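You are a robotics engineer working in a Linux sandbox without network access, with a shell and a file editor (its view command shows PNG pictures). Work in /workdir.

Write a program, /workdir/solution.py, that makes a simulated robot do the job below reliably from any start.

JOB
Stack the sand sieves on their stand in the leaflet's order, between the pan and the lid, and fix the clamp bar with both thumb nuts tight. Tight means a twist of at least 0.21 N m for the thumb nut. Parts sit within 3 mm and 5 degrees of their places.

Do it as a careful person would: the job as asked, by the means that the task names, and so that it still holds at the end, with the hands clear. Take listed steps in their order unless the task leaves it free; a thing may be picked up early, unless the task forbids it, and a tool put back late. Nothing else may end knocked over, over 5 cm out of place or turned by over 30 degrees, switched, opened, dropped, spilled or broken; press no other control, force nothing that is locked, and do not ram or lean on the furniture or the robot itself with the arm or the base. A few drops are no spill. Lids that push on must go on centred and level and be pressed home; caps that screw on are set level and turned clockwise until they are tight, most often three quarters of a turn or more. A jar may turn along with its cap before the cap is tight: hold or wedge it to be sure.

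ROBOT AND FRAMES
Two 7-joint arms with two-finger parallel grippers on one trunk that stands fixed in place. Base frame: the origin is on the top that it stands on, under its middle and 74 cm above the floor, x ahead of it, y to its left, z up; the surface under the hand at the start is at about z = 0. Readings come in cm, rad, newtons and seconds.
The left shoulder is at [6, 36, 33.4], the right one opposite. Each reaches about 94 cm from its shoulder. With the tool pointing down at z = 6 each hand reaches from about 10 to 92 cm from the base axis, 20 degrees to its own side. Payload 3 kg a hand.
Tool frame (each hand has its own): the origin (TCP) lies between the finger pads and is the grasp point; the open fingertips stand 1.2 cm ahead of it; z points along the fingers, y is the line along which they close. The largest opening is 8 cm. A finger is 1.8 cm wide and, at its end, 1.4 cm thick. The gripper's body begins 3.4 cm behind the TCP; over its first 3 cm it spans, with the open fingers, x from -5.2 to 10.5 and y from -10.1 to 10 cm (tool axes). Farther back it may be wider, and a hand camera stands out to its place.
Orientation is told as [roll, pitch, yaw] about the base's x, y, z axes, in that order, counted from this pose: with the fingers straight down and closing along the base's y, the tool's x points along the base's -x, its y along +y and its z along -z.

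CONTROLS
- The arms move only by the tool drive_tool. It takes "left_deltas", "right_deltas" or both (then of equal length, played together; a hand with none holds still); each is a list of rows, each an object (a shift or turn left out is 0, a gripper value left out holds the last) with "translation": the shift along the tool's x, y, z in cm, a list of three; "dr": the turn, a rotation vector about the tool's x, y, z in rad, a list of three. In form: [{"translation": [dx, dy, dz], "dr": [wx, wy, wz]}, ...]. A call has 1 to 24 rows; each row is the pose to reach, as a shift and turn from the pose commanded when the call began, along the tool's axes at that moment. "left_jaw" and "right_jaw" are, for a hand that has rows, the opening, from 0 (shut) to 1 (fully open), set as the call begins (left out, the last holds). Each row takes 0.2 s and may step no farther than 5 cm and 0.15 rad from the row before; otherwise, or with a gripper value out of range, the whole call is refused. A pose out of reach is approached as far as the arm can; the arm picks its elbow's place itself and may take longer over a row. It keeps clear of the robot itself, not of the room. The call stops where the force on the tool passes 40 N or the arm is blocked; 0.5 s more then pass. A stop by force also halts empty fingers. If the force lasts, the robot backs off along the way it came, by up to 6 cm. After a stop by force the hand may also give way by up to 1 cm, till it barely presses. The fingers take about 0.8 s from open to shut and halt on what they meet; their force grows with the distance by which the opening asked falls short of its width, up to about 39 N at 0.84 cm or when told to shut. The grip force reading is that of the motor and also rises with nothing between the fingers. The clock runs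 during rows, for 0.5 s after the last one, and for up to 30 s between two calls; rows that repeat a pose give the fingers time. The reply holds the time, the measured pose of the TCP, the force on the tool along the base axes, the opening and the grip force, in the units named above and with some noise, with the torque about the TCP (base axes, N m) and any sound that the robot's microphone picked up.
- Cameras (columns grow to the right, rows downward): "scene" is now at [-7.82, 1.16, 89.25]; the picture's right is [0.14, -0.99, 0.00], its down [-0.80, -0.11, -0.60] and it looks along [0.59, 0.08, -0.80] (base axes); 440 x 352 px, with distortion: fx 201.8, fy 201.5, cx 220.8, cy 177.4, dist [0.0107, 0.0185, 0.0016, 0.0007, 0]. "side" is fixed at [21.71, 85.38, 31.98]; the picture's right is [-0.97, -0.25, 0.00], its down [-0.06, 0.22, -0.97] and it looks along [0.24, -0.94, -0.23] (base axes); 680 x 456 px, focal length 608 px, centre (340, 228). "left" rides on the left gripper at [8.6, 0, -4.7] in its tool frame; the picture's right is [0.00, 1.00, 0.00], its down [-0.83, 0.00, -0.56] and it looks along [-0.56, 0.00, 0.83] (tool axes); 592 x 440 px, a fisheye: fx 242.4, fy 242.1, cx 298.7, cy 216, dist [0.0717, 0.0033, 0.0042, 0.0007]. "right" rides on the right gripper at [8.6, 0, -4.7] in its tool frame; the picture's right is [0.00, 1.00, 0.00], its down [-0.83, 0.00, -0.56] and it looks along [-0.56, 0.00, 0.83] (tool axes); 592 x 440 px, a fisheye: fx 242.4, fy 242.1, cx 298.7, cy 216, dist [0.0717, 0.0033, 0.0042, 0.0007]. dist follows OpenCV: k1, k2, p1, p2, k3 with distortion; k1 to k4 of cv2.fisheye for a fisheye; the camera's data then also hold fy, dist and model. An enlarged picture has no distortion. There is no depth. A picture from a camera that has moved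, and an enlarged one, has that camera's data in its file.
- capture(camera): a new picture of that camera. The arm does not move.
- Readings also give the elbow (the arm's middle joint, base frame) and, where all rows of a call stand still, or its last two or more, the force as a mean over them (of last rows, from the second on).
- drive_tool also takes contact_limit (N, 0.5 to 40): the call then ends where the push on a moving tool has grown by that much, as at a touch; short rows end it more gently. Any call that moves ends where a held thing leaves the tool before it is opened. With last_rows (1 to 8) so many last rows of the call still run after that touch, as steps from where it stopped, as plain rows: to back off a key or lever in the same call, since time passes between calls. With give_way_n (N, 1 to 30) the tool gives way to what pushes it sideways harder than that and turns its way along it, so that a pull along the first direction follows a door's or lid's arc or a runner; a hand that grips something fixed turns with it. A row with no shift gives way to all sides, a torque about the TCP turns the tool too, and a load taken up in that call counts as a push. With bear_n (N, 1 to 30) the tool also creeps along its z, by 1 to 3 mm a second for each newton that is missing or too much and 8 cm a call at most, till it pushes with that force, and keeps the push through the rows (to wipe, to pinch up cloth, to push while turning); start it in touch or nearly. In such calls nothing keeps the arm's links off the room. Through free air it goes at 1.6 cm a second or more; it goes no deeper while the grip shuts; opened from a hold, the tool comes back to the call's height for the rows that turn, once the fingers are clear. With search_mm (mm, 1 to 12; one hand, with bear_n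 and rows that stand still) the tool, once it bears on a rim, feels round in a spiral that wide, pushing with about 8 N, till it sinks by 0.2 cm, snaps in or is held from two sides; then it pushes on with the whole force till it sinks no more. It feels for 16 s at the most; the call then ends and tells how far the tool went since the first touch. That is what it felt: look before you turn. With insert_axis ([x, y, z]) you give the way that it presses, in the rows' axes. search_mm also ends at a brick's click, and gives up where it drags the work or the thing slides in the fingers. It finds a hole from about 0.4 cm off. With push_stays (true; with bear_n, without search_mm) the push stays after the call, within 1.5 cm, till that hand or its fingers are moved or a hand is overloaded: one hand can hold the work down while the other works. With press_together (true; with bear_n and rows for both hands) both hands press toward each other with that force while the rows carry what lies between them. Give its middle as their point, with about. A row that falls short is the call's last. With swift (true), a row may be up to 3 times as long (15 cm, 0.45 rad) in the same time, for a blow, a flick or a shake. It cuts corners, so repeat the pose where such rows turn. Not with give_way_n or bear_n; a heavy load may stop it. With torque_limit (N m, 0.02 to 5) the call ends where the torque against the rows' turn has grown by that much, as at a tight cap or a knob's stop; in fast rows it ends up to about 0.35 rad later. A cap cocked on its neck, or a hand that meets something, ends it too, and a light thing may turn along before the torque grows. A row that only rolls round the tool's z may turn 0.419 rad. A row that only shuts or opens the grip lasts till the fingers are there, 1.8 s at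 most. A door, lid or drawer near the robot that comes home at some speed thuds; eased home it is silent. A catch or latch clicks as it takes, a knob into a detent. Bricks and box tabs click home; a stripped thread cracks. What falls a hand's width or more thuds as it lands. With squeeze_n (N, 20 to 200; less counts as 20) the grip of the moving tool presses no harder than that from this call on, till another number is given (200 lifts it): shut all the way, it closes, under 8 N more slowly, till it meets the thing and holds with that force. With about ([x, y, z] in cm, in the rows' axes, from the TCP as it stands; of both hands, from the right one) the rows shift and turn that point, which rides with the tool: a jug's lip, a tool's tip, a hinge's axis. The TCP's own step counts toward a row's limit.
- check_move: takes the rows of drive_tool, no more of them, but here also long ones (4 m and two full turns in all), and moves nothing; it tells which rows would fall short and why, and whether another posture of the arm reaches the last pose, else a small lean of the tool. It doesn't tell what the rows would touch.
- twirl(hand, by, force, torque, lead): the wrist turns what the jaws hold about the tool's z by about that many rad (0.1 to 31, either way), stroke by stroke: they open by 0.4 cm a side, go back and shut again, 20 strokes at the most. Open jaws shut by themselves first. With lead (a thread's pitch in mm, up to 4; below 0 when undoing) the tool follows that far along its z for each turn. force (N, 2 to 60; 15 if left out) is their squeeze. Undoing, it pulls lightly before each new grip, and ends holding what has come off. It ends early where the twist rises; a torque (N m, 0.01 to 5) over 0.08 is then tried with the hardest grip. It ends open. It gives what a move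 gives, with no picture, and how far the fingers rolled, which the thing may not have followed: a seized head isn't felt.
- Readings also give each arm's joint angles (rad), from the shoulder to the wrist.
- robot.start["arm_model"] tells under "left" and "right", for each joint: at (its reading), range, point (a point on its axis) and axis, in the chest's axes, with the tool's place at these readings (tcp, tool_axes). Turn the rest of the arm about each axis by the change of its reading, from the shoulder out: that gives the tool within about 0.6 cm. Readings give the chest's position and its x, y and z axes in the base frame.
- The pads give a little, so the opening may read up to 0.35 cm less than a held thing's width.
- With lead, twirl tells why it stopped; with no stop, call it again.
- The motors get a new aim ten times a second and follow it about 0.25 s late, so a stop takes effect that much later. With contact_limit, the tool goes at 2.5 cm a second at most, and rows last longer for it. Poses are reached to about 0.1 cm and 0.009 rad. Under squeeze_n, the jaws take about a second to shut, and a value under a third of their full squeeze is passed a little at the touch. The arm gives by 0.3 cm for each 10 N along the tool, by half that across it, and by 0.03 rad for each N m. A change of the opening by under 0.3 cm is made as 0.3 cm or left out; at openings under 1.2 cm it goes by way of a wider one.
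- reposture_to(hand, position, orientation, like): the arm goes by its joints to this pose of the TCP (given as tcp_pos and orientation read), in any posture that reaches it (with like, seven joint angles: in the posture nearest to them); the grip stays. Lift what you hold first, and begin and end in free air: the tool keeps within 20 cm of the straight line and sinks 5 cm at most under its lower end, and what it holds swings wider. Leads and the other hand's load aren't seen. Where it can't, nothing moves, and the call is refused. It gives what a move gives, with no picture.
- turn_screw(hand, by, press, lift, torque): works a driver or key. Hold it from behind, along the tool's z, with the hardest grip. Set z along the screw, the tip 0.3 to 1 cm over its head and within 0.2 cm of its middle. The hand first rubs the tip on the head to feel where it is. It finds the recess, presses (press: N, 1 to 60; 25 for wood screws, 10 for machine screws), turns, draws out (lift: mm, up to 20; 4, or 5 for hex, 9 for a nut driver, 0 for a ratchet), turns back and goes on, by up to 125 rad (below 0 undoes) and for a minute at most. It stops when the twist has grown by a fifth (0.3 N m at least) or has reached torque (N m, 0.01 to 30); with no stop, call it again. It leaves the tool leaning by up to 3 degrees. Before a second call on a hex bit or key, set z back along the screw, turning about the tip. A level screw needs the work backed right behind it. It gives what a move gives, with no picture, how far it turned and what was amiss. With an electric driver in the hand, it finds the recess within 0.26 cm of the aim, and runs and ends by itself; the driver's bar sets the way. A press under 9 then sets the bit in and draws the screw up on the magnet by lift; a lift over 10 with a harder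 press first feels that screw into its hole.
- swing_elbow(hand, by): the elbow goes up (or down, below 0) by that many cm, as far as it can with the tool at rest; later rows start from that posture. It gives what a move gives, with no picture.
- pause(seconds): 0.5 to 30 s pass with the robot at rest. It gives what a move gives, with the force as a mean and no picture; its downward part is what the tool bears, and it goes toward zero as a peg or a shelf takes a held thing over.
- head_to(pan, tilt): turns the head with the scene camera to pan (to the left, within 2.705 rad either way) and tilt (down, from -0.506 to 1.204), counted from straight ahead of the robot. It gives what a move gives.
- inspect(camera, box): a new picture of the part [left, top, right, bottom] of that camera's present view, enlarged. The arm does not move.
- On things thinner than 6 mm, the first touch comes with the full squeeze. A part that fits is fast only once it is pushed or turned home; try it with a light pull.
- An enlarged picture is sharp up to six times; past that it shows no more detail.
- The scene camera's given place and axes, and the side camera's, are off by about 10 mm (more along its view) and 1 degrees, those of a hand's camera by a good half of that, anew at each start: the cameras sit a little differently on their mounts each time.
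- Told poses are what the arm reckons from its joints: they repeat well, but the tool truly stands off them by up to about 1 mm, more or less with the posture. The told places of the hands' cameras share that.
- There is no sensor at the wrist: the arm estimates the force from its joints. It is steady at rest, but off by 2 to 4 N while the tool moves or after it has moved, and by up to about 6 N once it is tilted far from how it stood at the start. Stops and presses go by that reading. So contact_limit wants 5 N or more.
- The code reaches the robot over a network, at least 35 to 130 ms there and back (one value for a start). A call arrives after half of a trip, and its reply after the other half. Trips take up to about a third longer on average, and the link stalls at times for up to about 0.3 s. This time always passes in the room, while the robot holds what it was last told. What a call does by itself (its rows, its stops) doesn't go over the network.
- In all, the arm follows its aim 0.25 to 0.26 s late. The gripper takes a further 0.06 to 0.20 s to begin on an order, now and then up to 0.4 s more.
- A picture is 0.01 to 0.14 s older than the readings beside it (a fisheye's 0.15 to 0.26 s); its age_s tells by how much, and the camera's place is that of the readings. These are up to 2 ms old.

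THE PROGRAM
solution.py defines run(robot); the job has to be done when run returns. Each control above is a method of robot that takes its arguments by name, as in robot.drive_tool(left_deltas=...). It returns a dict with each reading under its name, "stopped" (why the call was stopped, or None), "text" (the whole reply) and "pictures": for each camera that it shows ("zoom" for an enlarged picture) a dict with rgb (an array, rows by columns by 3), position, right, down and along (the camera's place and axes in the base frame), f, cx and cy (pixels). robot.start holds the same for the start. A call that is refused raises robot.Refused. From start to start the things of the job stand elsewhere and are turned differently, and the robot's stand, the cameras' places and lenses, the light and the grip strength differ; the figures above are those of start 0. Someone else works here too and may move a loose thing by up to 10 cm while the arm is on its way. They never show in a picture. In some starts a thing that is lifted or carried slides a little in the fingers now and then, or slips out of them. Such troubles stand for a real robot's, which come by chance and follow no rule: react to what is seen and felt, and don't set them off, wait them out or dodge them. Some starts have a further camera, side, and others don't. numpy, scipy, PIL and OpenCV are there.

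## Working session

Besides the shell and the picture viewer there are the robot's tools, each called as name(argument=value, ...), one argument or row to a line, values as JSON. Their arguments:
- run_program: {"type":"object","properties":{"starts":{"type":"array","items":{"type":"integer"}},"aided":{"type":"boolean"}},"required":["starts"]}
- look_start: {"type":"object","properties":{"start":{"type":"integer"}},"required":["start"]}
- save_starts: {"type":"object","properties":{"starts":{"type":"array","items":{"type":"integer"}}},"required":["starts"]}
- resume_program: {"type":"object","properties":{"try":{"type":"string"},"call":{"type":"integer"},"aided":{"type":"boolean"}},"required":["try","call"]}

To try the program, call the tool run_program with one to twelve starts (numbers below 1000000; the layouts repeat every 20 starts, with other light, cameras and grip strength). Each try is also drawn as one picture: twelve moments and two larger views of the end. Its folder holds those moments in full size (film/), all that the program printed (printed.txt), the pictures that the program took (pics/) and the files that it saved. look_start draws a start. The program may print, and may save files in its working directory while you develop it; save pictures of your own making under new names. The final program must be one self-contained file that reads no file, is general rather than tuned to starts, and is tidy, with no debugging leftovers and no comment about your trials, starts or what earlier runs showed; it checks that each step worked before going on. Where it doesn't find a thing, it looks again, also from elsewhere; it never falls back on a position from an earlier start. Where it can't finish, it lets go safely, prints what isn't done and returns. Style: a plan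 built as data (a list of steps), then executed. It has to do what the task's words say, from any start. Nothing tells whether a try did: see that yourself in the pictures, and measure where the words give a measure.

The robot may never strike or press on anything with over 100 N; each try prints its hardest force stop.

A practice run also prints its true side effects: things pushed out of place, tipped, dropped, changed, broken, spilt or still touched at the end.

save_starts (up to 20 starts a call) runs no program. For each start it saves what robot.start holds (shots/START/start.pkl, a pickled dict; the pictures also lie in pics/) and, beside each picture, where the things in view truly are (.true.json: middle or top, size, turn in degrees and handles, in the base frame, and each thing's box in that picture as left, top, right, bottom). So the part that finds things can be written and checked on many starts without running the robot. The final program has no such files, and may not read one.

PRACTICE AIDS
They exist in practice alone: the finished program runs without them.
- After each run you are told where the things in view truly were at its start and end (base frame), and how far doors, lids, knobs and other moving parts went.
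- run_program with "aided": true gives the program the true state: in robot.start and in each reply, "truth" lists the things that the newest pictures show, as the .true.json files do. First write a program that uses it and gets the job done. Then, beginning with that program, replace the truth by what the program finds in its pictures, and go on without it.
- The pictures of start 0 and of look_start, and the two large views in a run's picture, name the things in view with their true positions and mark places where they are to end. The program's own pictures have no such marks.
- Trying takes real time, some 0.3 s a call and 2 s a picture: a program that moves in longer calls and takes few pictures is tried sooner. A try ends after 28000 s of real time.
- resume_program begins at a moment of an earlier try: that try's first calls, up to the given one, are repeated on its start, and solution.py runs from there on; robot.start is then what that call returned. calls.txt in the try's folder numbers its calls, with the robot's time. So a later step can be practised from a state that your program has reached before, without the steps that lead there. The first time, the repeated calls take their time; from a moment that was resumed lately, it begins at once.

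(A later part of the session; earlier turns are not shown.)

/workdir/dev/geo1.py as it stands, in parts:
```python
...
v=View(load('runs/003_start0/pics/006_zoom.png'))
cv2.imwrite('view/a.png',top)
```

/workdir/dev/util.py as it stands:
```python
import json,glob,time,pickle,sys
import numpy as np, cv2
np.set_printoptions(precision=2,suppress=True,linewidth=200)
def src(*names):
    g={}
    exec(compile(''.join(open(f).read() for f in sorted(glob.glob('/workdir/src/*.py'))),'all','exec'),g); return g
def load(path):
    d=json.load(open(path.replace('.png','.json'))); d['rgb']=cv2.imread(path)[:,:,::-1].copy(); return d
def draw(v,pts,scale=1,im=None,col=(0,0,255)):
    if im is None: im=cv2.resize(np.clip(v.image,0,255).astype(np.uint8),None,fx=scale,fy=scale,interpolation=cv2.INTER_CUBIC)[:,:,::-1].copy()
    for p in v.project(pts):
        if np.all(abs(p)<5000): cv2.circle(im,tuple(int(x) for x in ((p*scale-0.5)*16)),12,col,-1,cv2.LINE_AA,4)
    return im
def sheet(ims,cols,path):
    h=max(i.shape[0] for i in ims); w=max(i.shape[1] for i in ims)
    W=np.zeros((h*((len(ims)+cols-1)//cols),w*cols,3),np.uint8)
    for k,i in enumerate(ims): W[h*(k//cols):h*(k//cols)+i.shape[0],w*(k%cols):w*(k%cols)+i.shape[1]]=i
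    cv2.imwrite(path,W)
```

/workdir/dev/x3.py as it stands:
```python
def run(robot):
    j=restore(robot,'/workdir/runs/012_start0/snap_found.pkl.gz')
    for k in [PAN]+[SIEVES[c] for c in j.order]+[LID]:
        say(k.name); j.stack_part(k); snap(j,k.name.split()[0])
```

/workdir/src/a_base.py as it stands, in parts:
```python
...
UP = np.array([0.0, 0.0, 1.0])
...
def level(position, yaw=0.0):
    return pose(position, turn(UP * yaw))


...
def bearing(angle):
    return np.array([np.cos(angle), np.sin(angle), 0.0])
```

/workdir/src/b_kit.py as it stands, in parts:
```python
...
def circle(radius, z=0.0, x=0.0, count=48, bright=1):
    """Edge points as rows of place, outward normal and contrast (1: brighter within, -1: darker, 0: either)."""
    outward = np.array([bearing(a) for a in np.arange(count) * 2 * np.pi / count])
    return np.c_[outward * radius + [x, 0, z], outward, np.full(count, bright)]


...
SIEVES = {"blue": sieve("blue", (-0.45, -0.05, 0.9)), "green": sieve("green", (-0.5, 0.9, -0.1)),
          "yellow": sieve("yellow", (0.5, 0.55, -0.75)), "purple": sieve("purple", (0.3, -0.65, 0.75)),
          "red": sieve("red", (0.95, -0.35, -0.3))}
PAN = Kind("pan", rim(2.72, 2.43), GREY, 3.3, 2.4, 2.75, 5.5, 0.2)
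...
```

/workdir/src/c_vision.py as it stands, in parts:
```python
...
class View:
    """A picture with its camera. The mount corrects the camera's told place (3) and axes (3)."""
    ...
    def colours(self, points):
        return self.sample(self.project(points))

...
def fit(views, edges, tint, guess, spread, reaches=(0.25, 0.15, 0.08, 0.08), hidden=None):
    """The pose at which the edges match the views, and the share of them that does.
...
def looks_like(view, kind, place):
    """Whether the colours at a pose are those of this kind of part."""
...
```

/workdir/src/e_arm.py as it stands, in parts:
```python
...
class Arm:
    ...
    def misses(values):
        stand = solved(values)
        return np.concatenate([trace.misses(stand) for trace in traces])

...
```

View /workdir/view/m.png

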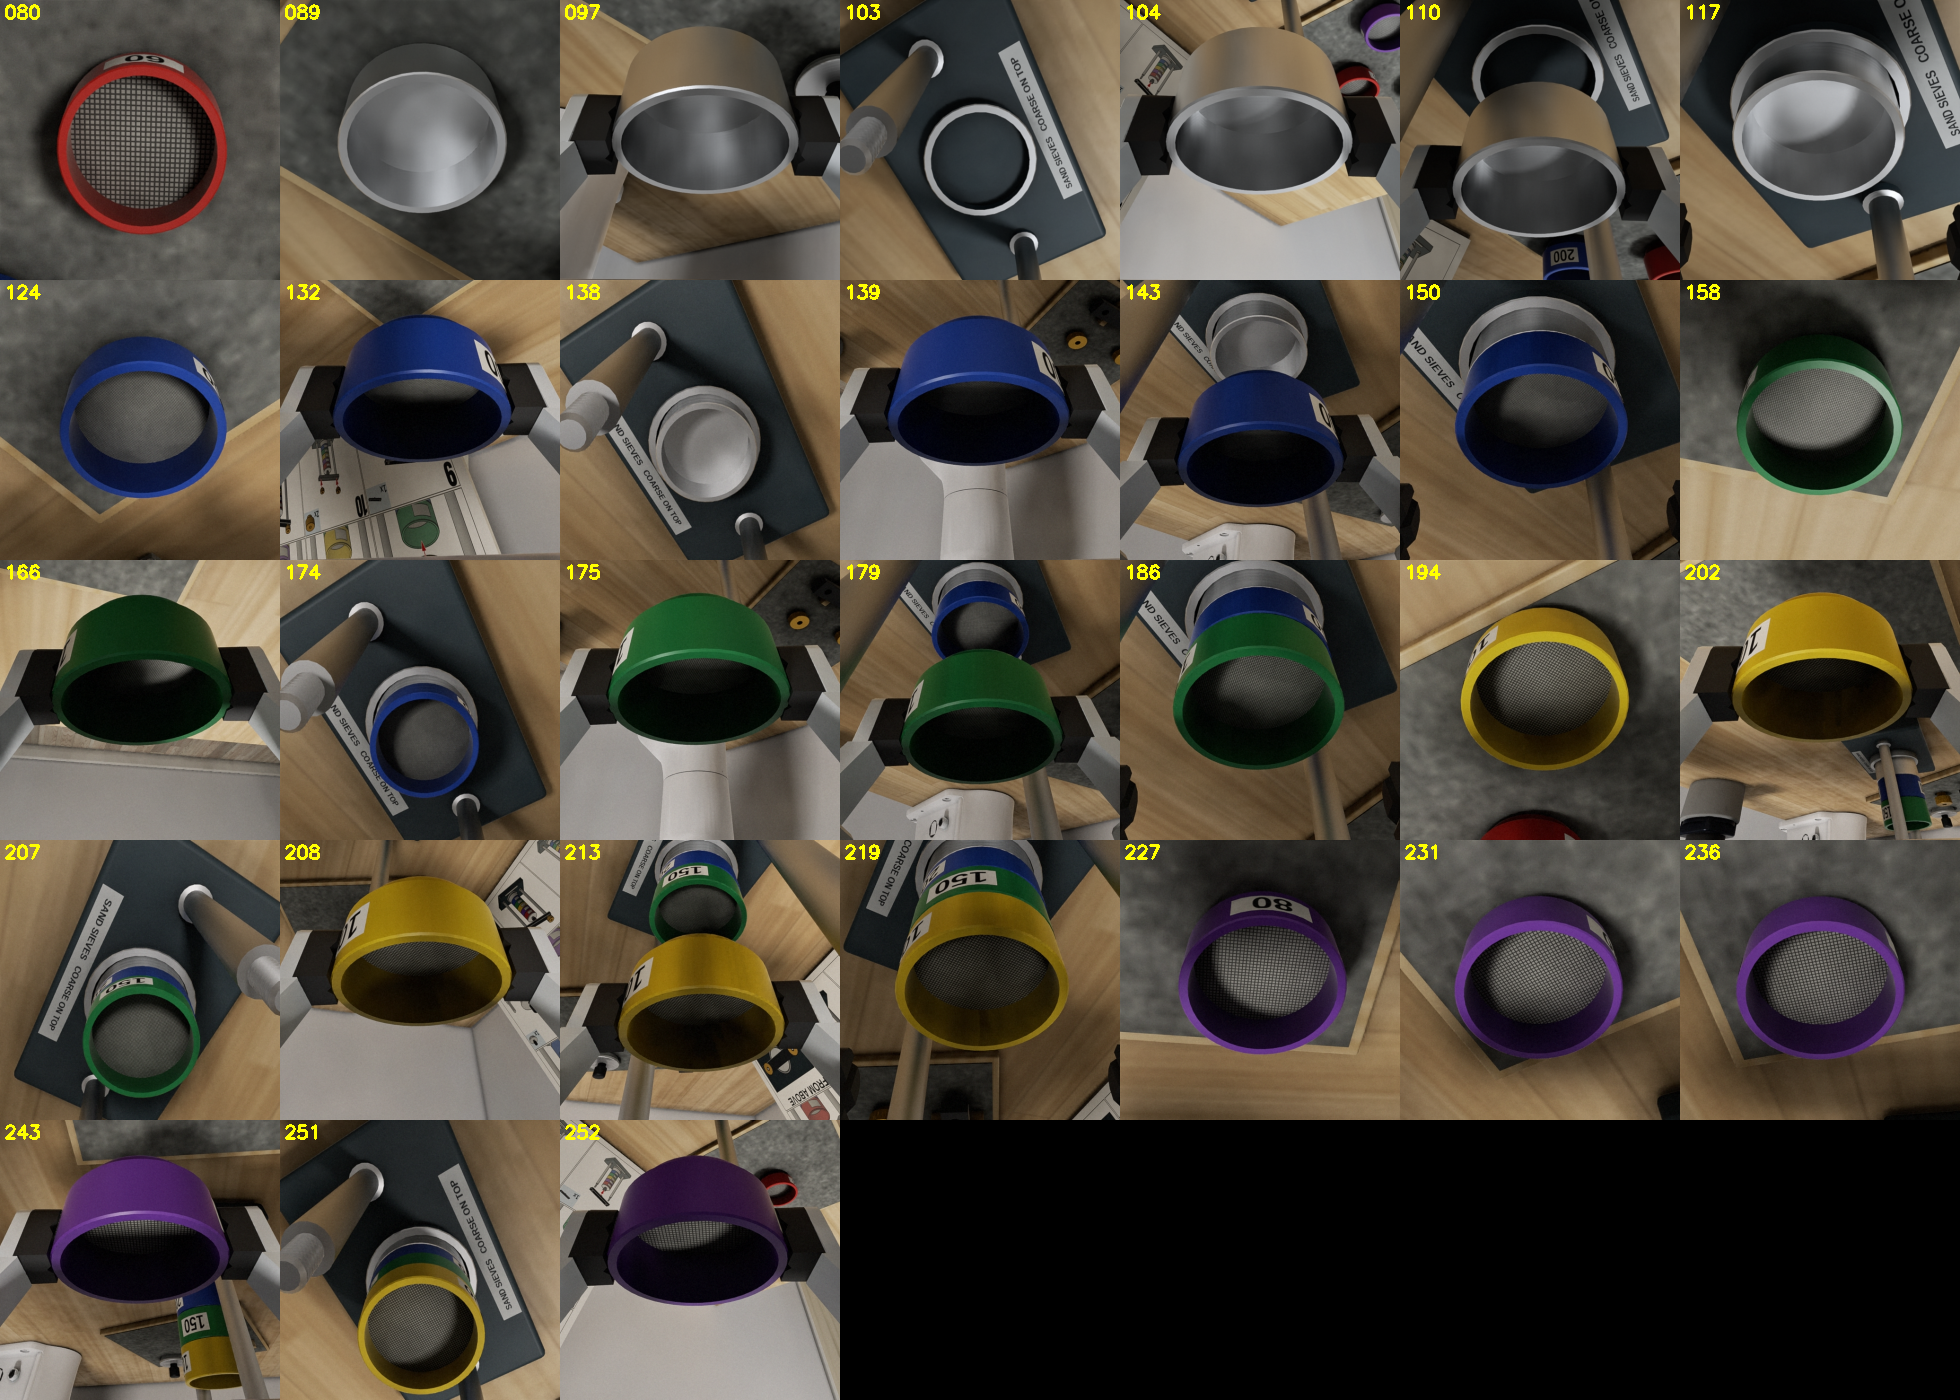

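```bash
cd /workdir && cat >> dev/util.py <<'E'
import gzip
def snapof(path): return pickle.load(gzip.open(path))
CAM_IN_TOOL=None
def tool_of(g,v,start,side):
    lens=g['View'](start['pictures'][side]); 
    from scipy.spatial.transform import Rotation
    t0=g['pose'](start[side+'_tcp_pos'],Rotation.from_euler('xyz',start[side+'_orientation']).as_matrix()@g['FINGERS_DOWN'])
    return lens,t0
def overlay(g,v,edges,place,tint,hidden=None,reach=0.08):
    im=(255*(np.clip(v.image,0,255)/255)**0.6).astype(np.uint8)[:,:,::-1].copy()
    tr=g['EdgeTrace'](v,edges,place,tint,reach,hidden)
    draw(v,g['carry'](place,edges[:,:3]),im=im,col=(255,255,255))
    m=np.abs(tr.misses(place))
    for p,e in zip(tr.pixels,m): cv2.circle(im,tuple(int(x) for x in ((p-0.5)*16)),30,(0,255,0) if e<max(0.7,0.035*tr.scale) else (0,0,255),-1,cv2.LINE_AA,4)
    return im
E
python3 - <<'E'
import sys,glob; sys.path.insert(0,'dev')
from util import *
g=src(); globals().update(g)
d=snapof('runs/012_start0/snap_found.pkl.gz'); mL,mR=d['arms'][0][0],d['arms'][1][0]
ims=[]
for n,k,P,m in [(252,SIEVES['purple'],(34.8,1.4,24.45),mL),(175,SIEVES['green'],(34.8,1.3,24.4),mL),(208,SIEVES['yellow'],(34.8,1.3,24.4),mL),(104,PAN,(34.8,1.3,24.2),mR),(89,PAN,(27.3,-26.3,3.3),mR),(143,PAN,(34.9,1.3,4.5),mL)]:
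    v=View(load(f'runs/018_start0/pics/{n:03d}_zoom.png'),m)
    p,a=fit([v],k.edges,k.tint,level(P),np.array([.5,.5,.5,.05,.05,0]),(0.5,0.35,0.25,0.15,0.1,0.08)); print(n,p[:3,3],a,looks_like(v,k,p))
    ims.append(overlay(g,v,k.edges,p,k.tint))
sheet(ims,3,'view/m.png')
ims=[]
for f,k,P in [('018_start0/pics/%03d'%n,c,P) for n,c,P in [(80,'red',(37.8,27,3.55)),(124,'blue',(45.4,20.8,3.55)),(158,'green',(31.1,34.3,3.55)),(194,'yellow',(43.5,35.7,3.55)),(227,'purple',(30.5,20.3,3.55)),(231,'purple',(30.5,20.3,3.55)),(236,'purple',(30.5,20.3,3.55)),(175,'green',(34.8,1.3,24.4)),(208,'yellow',(34.8,1.3,24.4)),(139,'blue',(34.8,1.3,24.4)),(252,'purple',(34.8,1.3,24.4))]]:
    v=View(load(f'runs/{f}_zoom.png'),mL); K=SIEVES[k]
    p,a=fit([v],K.edges,K.tint,level(P),np.array([.5,.5,.5,0,0,0]),(0.5,0.35,0.25,0.15,0.1,0.08))
    t=v.camera[:3,3]-p[:3,3]; A=np.arctan2(t[1],t[0])+np.radians(np.arange(-75,75.1,0.25))
    W=np.array([[p[:3,3]+2.75*bearing(a)-UP*z for a in A] for z in np.arange(0,2.4,0.02)])
    i=(255*(np.clip(v.colours(W),0,255)/255)**0.6).astype(np.uint8)[:,:,::-1].copy(); cv2.putText(i,f[-3:]+' z%.2f'%p[2,3],(4,110),0,0.5,(0,255,255),1); ims.append(i)
sheet(ims,2,'view/a.png')
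E
```

```text
252 [34.8   1.37 24.31] 0.6458333333333334 False
175 [34.8   1.31 24.32] 0.4895833333333333 True
208 [34.82  1.34 24.35] 0.5625 True
104 [34.71  1.48 24.09] 0.8645833333333334 True
89 [ 27.38 -26.21   3.27] 0.8333333333333334 True
143 [34.93  1.28  4.39] 0.5520833333333334 True
```

View /workdir/view/m.png

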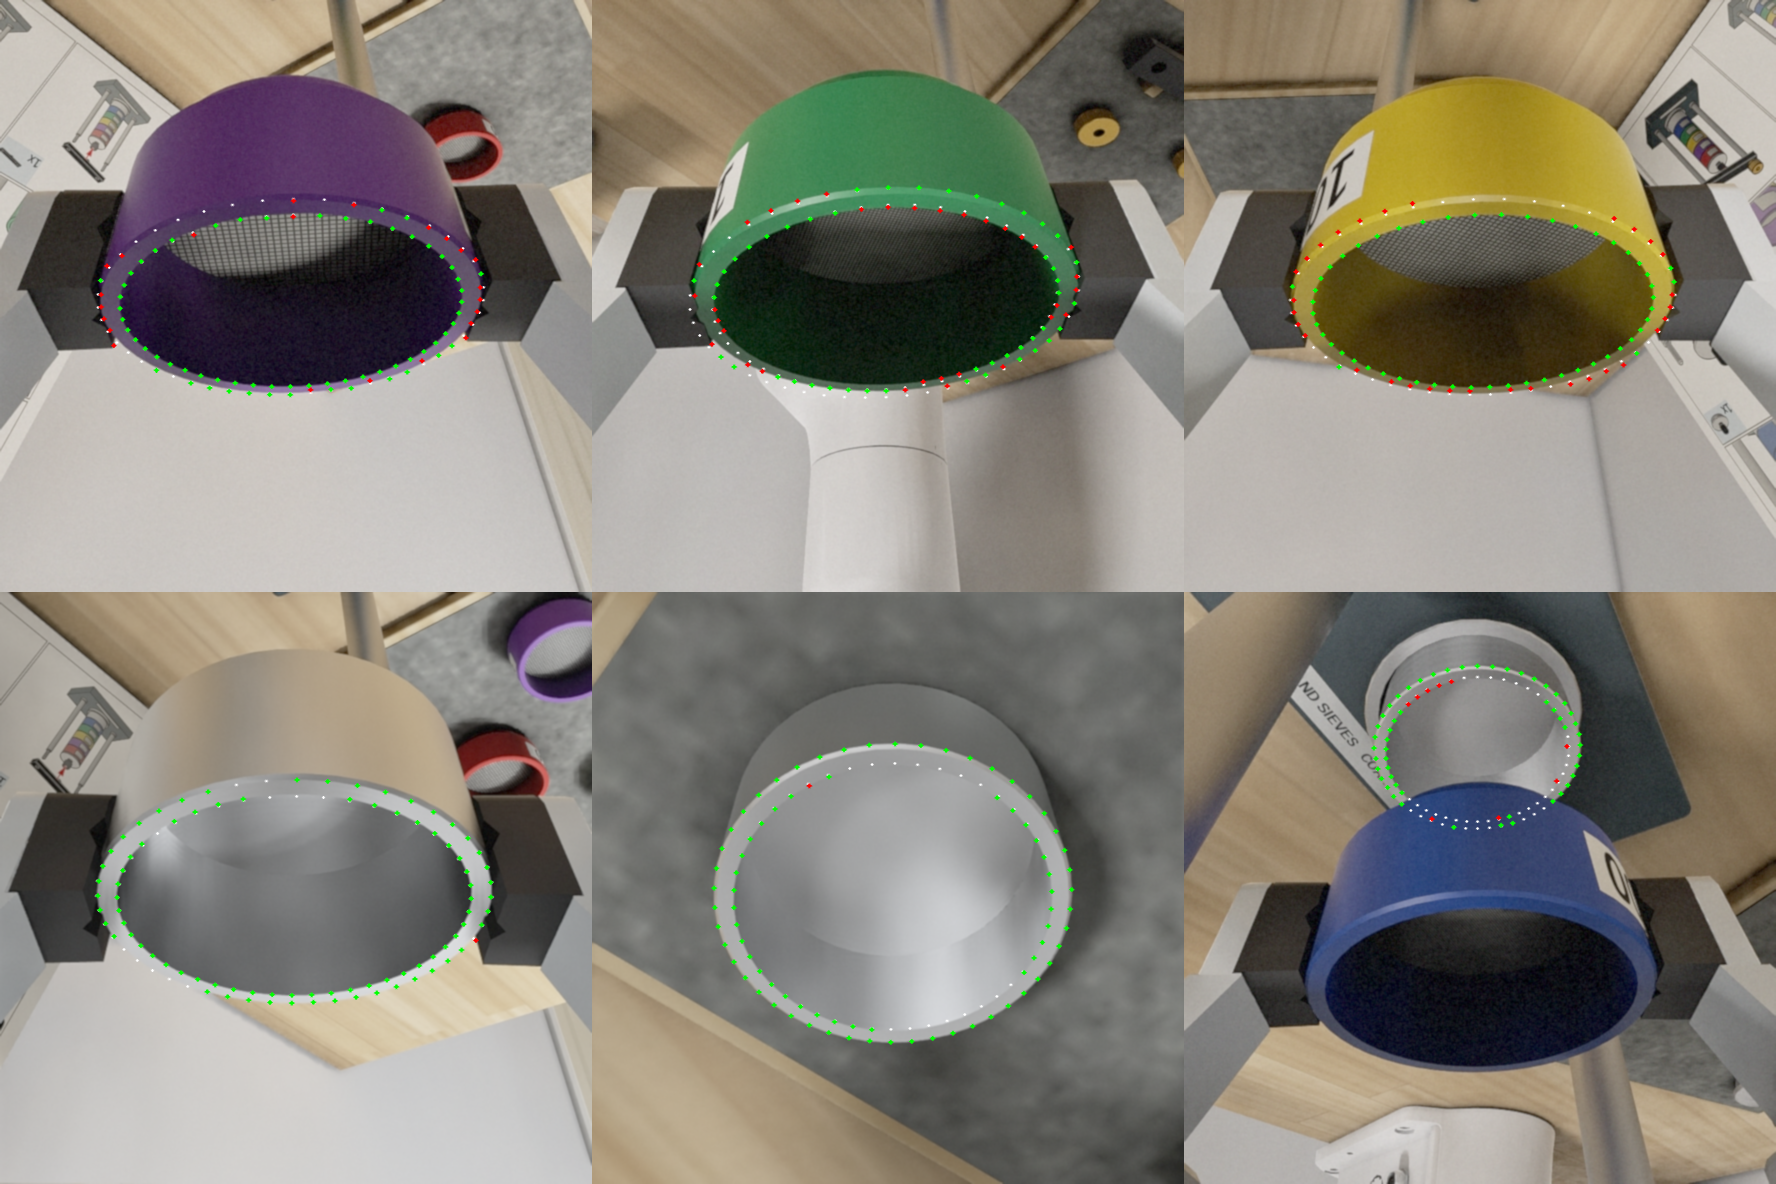

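View /workdir/view/a.png

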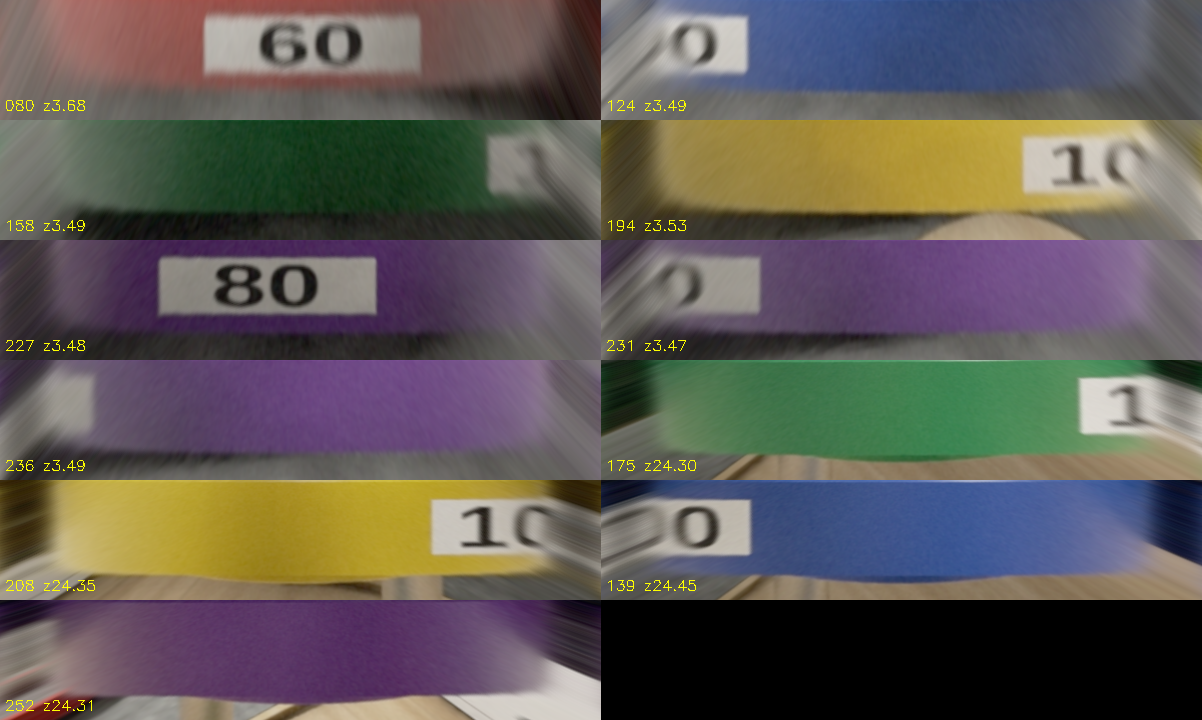

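```bash
cd /workdir && ls -la . src dev runs | head -120 && cat src/a_base.py src/b_kit.py
```

```text
.:
total 96
drwxr-xr-x 10 agent agent  4096 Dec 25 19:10 .
drwxr-xr-x 22 root  root   4096 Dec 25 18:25 ..
drwxr-xr-x  2 agent agent  4096 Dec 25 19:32 __pycache__
drwxr-xr-x  2 agent agent  4096 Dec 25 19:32 dev
drwxr-xr-x  2 agent agent  4096 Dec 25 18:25 pics
drwxr-xr-x 23 agent agent  4096 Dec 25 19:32 runs
drwxr-xr-x 22 agent agent  4096 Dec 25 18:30 shots
-rw-r--r--  1 agent agent 56895 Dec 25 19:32 solution.py
drwxr-xr-x  2 agent agent  4096 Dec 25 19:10 src
drwxr-xr-x  3 agent agent  4096 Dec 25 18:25 start0
drwxr-xr-x  2 agent agent  4096 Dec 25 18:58 view

dev:
total 116
drwxr-xr-x  2 agent agent 4096 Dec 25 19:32 .
drwxr-xr-x 10 agent agent 4096 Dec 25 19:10 ..
-rw-r--r--  1 agent agent 2477 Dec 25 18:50 ba0.py
-rw-r--r--  1 agent agent 4320 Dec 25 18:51 ba1.py
-rw-r--r--  1 agent agent 1459 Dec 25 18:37 base.py
-rwxr-xr-x  1 agent agent  113 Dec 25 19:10 build.sh
-rw-r--r--  1 agent agent 1365 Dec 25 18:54 geo1.py
-rw-r--r--  1 agent agent 1984 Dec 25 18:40 kin.py
-rw-r--r--  1 agent agent 3041 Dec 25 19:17 logger.py
-rw-r--r--  1 agent agent  411 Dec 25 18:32 mont.py
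-rw-r--r--  1 agent agent  176 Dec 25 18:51 mount_0L.npy
-rw-r--r--  1 agent agent  176 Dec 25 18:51 mount_0R.npy
-rw-r--r--  1 agent agent  176 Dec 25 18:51 mount_17L.npy
-rw-r--r--  1 agent agent  176 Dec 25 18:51 mount_17R.npy
-rw-r--r--  1 agent agent  176 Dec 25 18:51 mount_9L.npy
-rw-r--r--  1 agent agent  176 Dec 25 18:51 mount_9R.npy
-rw-r--r--  1 agent agent 1073 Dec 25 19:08 t_cal.py
-rw-r--r--  1 agent agent 1686 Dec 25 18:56 t_det.py
-rw-r--r--  1 agent agent  577 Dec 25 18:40 t_ik.py
-rw-r--r--  1 agent agent 3232 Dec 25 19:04 t_plan.py
-rw-r--r--  1 agent agent  904 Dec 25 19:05 t_reach.py
-rw-r--r--  1 agent agent  842 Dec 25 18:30 tab.py
-rw-r--r--  1 agent agent 1828 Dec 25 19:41 util.py
-rw-r--r--  1 agent agent 3014 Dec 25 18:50 vis0.py
-rw-r--r--  1 agent agent  592 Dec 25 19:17 x1.py
-rw-r--r--  1 agent agent  907 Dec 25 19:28 x2.py
-rw-r--r--  1 agent agent 2341 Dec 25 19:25 x2s.py
-rw-r--r--  1 agent agent  201 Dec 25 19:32 x3.py

runs:
total 92
drwxr-xr-x 23 agent agent 4096 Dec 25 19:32 .
drwxr-xr-x 10 agent agent 4096 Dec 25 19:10 ..
drwxr-xr-x  3 agent agent 4096 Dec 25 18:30 002_start1
drwxr-xr-x  4 agent agent 4096 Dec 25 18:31 003_start0
drwxr-xr-x  4 agent agent 4096 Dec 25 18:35 004_start0
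drwxr-xr-x  4 agent agent 4096 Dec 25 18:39 005_start13
drwxr-xr-x  4 agent agent 4096 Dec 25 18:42 006_start13
drwxr-xr-x  4 agent agent 4096 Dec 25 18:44 007_start13
drwxr-xr-x  4 agent agent 4096 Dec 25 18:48 008_start0
drwxr-xr-x  4 agent agent 4096 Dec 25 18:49 008_start17
drwxr-xr-x  4 agent agent 4096 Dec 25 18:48 008_start9
drwxr-xr-x  4 agent agent 4096 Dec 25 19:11 009_start0
drwxr-xr-x  4 agent agent 4096 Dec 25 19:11 009_start1
drwxr-xr-x  4 agent agent 4096 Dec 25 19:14 010_start0
drwxr-xr-x  4 agent agent 4096 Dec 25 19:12 010_start1
drwxr-xr-x  4 agent agent 4096 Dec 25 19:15 011_start1
drwxr-xr-x  4 agent agent 4096 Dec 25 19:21 012_start0
drwxr-xr-x  3 agent agent 4096 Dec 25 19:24 013_start0
drwxr-xr-x  3 agent agent 4096 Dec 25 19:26 014_start0
drwxr-xr-x  3 agent agent 4096 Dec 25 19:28 015_start0
drwxr-xr-x  3 agent agent 4096 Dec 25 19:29 016_start0
drwxr-xr-x  3 agent agent 4096 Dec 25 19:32 017_start0
drwxr-xr-x  4 agent agent 4096 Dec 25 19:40 018_start0

src:
total 68
drwxr-xr-x  2 agent agent  4096 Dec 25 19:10 .
drwxr-xr-x 10 agent agent  4096 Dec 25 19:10 ..
-rw-r--r--  1 agent agent  2236 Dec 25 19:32 a_base.py
-rw-r--r--  1 agent agent  3530 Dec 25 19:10 b_kit.py
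-rw-r--r--  1 agent agent 14798 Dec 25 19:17 c_vision.py
-rw-r--r--  1 agent agent 10024 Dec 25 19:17 d_motion.py
-rw-r--r--  1 agent agent  6703 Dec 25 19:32 e_arm.py
-rw-r--r--  1 agent agent 16362 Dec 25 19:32 f_job.py
"""Stacks the sand sieves in the leaflet's order and clamps them with the bar and both thumb nuts.

Lengths are in cm, angles in rad and forces in N. Poses are 4 x 4 matrices in the base frame.
A part's own frame has its origin in the middle of its top, with z up.
"""
from contextlib import suppress
from dataclasses import dataclass, field, replace

import cv2
import numpy as np
from scipy.spatial.transform import Rotation

# ---------------------------------------------------------------- poses

UP = np.array([0.0, 0.0, 1.0])
FINGERS_DOWN = np.diag([-1.0, 1.0, -1.0])


class Trouble(Exception):
    """A step did not work out; the text tells what was seen or felt."""


class NoRoute(Trouble):
    """An arm can't get to a posture."""


def unit(vector):
    return np.asarray(vector, float) / np.linalg.norm(vector)


def wrap(angle, period=2 * np.pi):
    return (angle + period / 2) % period - period / 2


def turn(rotation_vector):
    return cv2.Rodrigues(np.asarray(rotation_vector, float))[0]


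def turn_between(first, second):
    """The rotation vector from one pose to another, in the first one's axes."""
    return Rotation.from_matrix(first[:3, :3].T @ second[:3, :3]).as_rotvec()


def pose(position=(0, 0, 0), axes=np.eye(3)):
    matrix = np.eye(4)
    matrix[:3, :3], matrix[:3, 3] = axes, position
    return matrix


def level(position, yaw=0.0):
    return pose(position, turn(UP * yaw))


def downward(position, heading):
    """The tool pointing down, with its camera standing out towards the heading."""
    return pose(position, turn(UP * (heading + np.pi)) @ FINGERS_DOWN)


def shifted(matrix, shift):
    return pose(matrix[:3, 3] + shift, matrix[:3, :3])


def at_height(matrix, z):
    return shifted(matrix, UP * (z - matrix[2, 3]))


def carry(matrix, points):
    return np.asarray(points, float) @ matrix[:3, :3].T + matrix[:3, 3]


def yaw_of(matrix):
    return np.arctan2(matrix[1, 0], matrix[0, 0])


def tilt_of(matrix):
    return np.arccos(min(1.0, abs(matrix[2, 2])))


def apart(first, second):
    """The horizontal distance between two poses."""
    return np.linalg.norm(first[:2, 3] - second[:2, 3])


def bearing(angle):
    return np.array([np.cos(angle), np.sin(angle), 0.0])


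# ---------------------------------------------------------------- the kit

BOARD_TOP = 0.9
ROD_OFFSET, ROD_RADIUS, ROD_SHOULDER, STUD_TOP = 6.0, 0.7, 16.8, 19.2
STAND_TOP = 2.0
LEAFLET_HALF, LEAFLET_TOP, LEAFLET_LEAN = 21.0, 26.5, np.radians(30)
LEAFLET_SIEVE_CELLS = [(5, 23.0), (15, 23.0), (-15, 14.2), (-5, 14.2), (5, 14.2)]
LABEL_HALF_ANGLE = 0.47
HUES = {"red": 0, "yellow": 48, "green": 138, "blue": 224, "purple": 274}
GREY = (0.33, 0.34, 0.33)


def circle(radius, z=0.0, x=0.0, count=48, bright=1):
    """Edge points as rows of place, outward normal and contrast (1: brighter within, -1: darker, 0: either)."""
    outward = np.array([bearing(a) for a in np.arange(count) * 2 * np.pi / count])
    return np.c_[outward * radius + [x, 0, z], outward, np.full(count, bright)]


def oblong(half_x, y_low, y_high, z=0.0, bright=1):
    long_sides = [[x, y, z, 0, side, 0, bright] for x in np.linspace(-half_x, half_x, 26)[1:-1]
                  for y, side in ((y_low, -1), (y_high, 1))]
    ends = [[side * half_x, y, z, side, 0, 0, bright] for y in np.linspace(y_low, y_high, 8)[1:-1]
            for side in (-1, 1)]
    return np.array(long_sides + ends, float)


def rim(outer, inner, z=0.0):
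    return np.vstack([circle(outer, z), circle(inner, z, bright=-1)])


RING = rim(3.2, 2.8, 2.68)
STAND_EDGES = np.vstack([RING, oblong(4.5, -4.6, -3.4, STAND_TOP)]
                        + [circle(0.9, 2.4, side * ROD_OFFSET, 24) for side in (-1, 1)])


@dataclass(eq=False)
class Kind:
    name: str
    edges: np.ndarray
    tint: tuple                 # weights of red, green and blue under which the edges stand out
    lying_top: float            # the height of its top as it lies on a board
    rise: float                 # what it adds to the stack's height
    radius: float
    grip_width: float
    grip_depth: float           # of the TCP under the part's top
    hue: float = None
    half_length: float = 0.0    # of the middle line of a long part

    def spheres(self):
        return [(x, 0, 0.3, max(self.radius, 1.5)) for x in {-self.half_length, 0, self.half_length}]


def sieve(colour, tint):
    return Kind(colour + " sieve", rim(2.72, 2.42), tint, 3.55, 2.05, 2.75, 5.5, 0.45, HUES[colour])


SIEVES = {"blue": sieve("blue", (-0.45, -0.05, 0.9)), "green": sieve("green", (-0.5, 0.9, -0.1)),
          "yellow": sieve("yellow", (0.5, 0.55, -0.75)), "purple": sieve("purple", (0.3, -0.65, 0.75)),
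          "red": sieve("red", (0.95, -0.35, -0.3))}
PAN = Kind("pan", rim(2.72, 2.43), GREY, 3.3, 2.4, 2.75, 5.5, 0.2)
LID = Kind("lid", np.vstack([circle(2.72, -1.88), circle(0.985, -0.22, count=24, bright=-1)]),
           GREY, 3.7, 2.2, 2.75, 2.0, 0.2)
BAR = Kind("clamp bar", np.vstack([oblong(7.58, -1.18, 1.18, bright=0)]
                                  + [circle(0.48, 0, side * ROD_OFFSET, 28, -1) for side in (-1, 1)]),
           GREY, 2.9, 1.3, 1.2, 2.4, 0.1, half_length=6.6)
NUT = Kind("thumb nut", np.vstack([circle(1.415, count=40), circle(0.413, count=20, bright=-1)]),
           (0.7, 0.3, -0.7), 2.5, 1.6, 1.45, 2.9, 0.15, 40)


@dataclass(eq=False)
class Part:
    kind: Kind
    pose: np.ndarray
    label_seen: bool = False    # then the pose's y axis passes through a sieve's labels
    in_hand: np.ndarray = None  # its pose in the tool's frame while it is held

    def outline(self):
        """Points along its middle line; the part lies within its radius of them."""
        return carry(self.pose, [[x, 0, 0] for x in np.linspace(-1, 1, 9) * self.kind.half_length])
```

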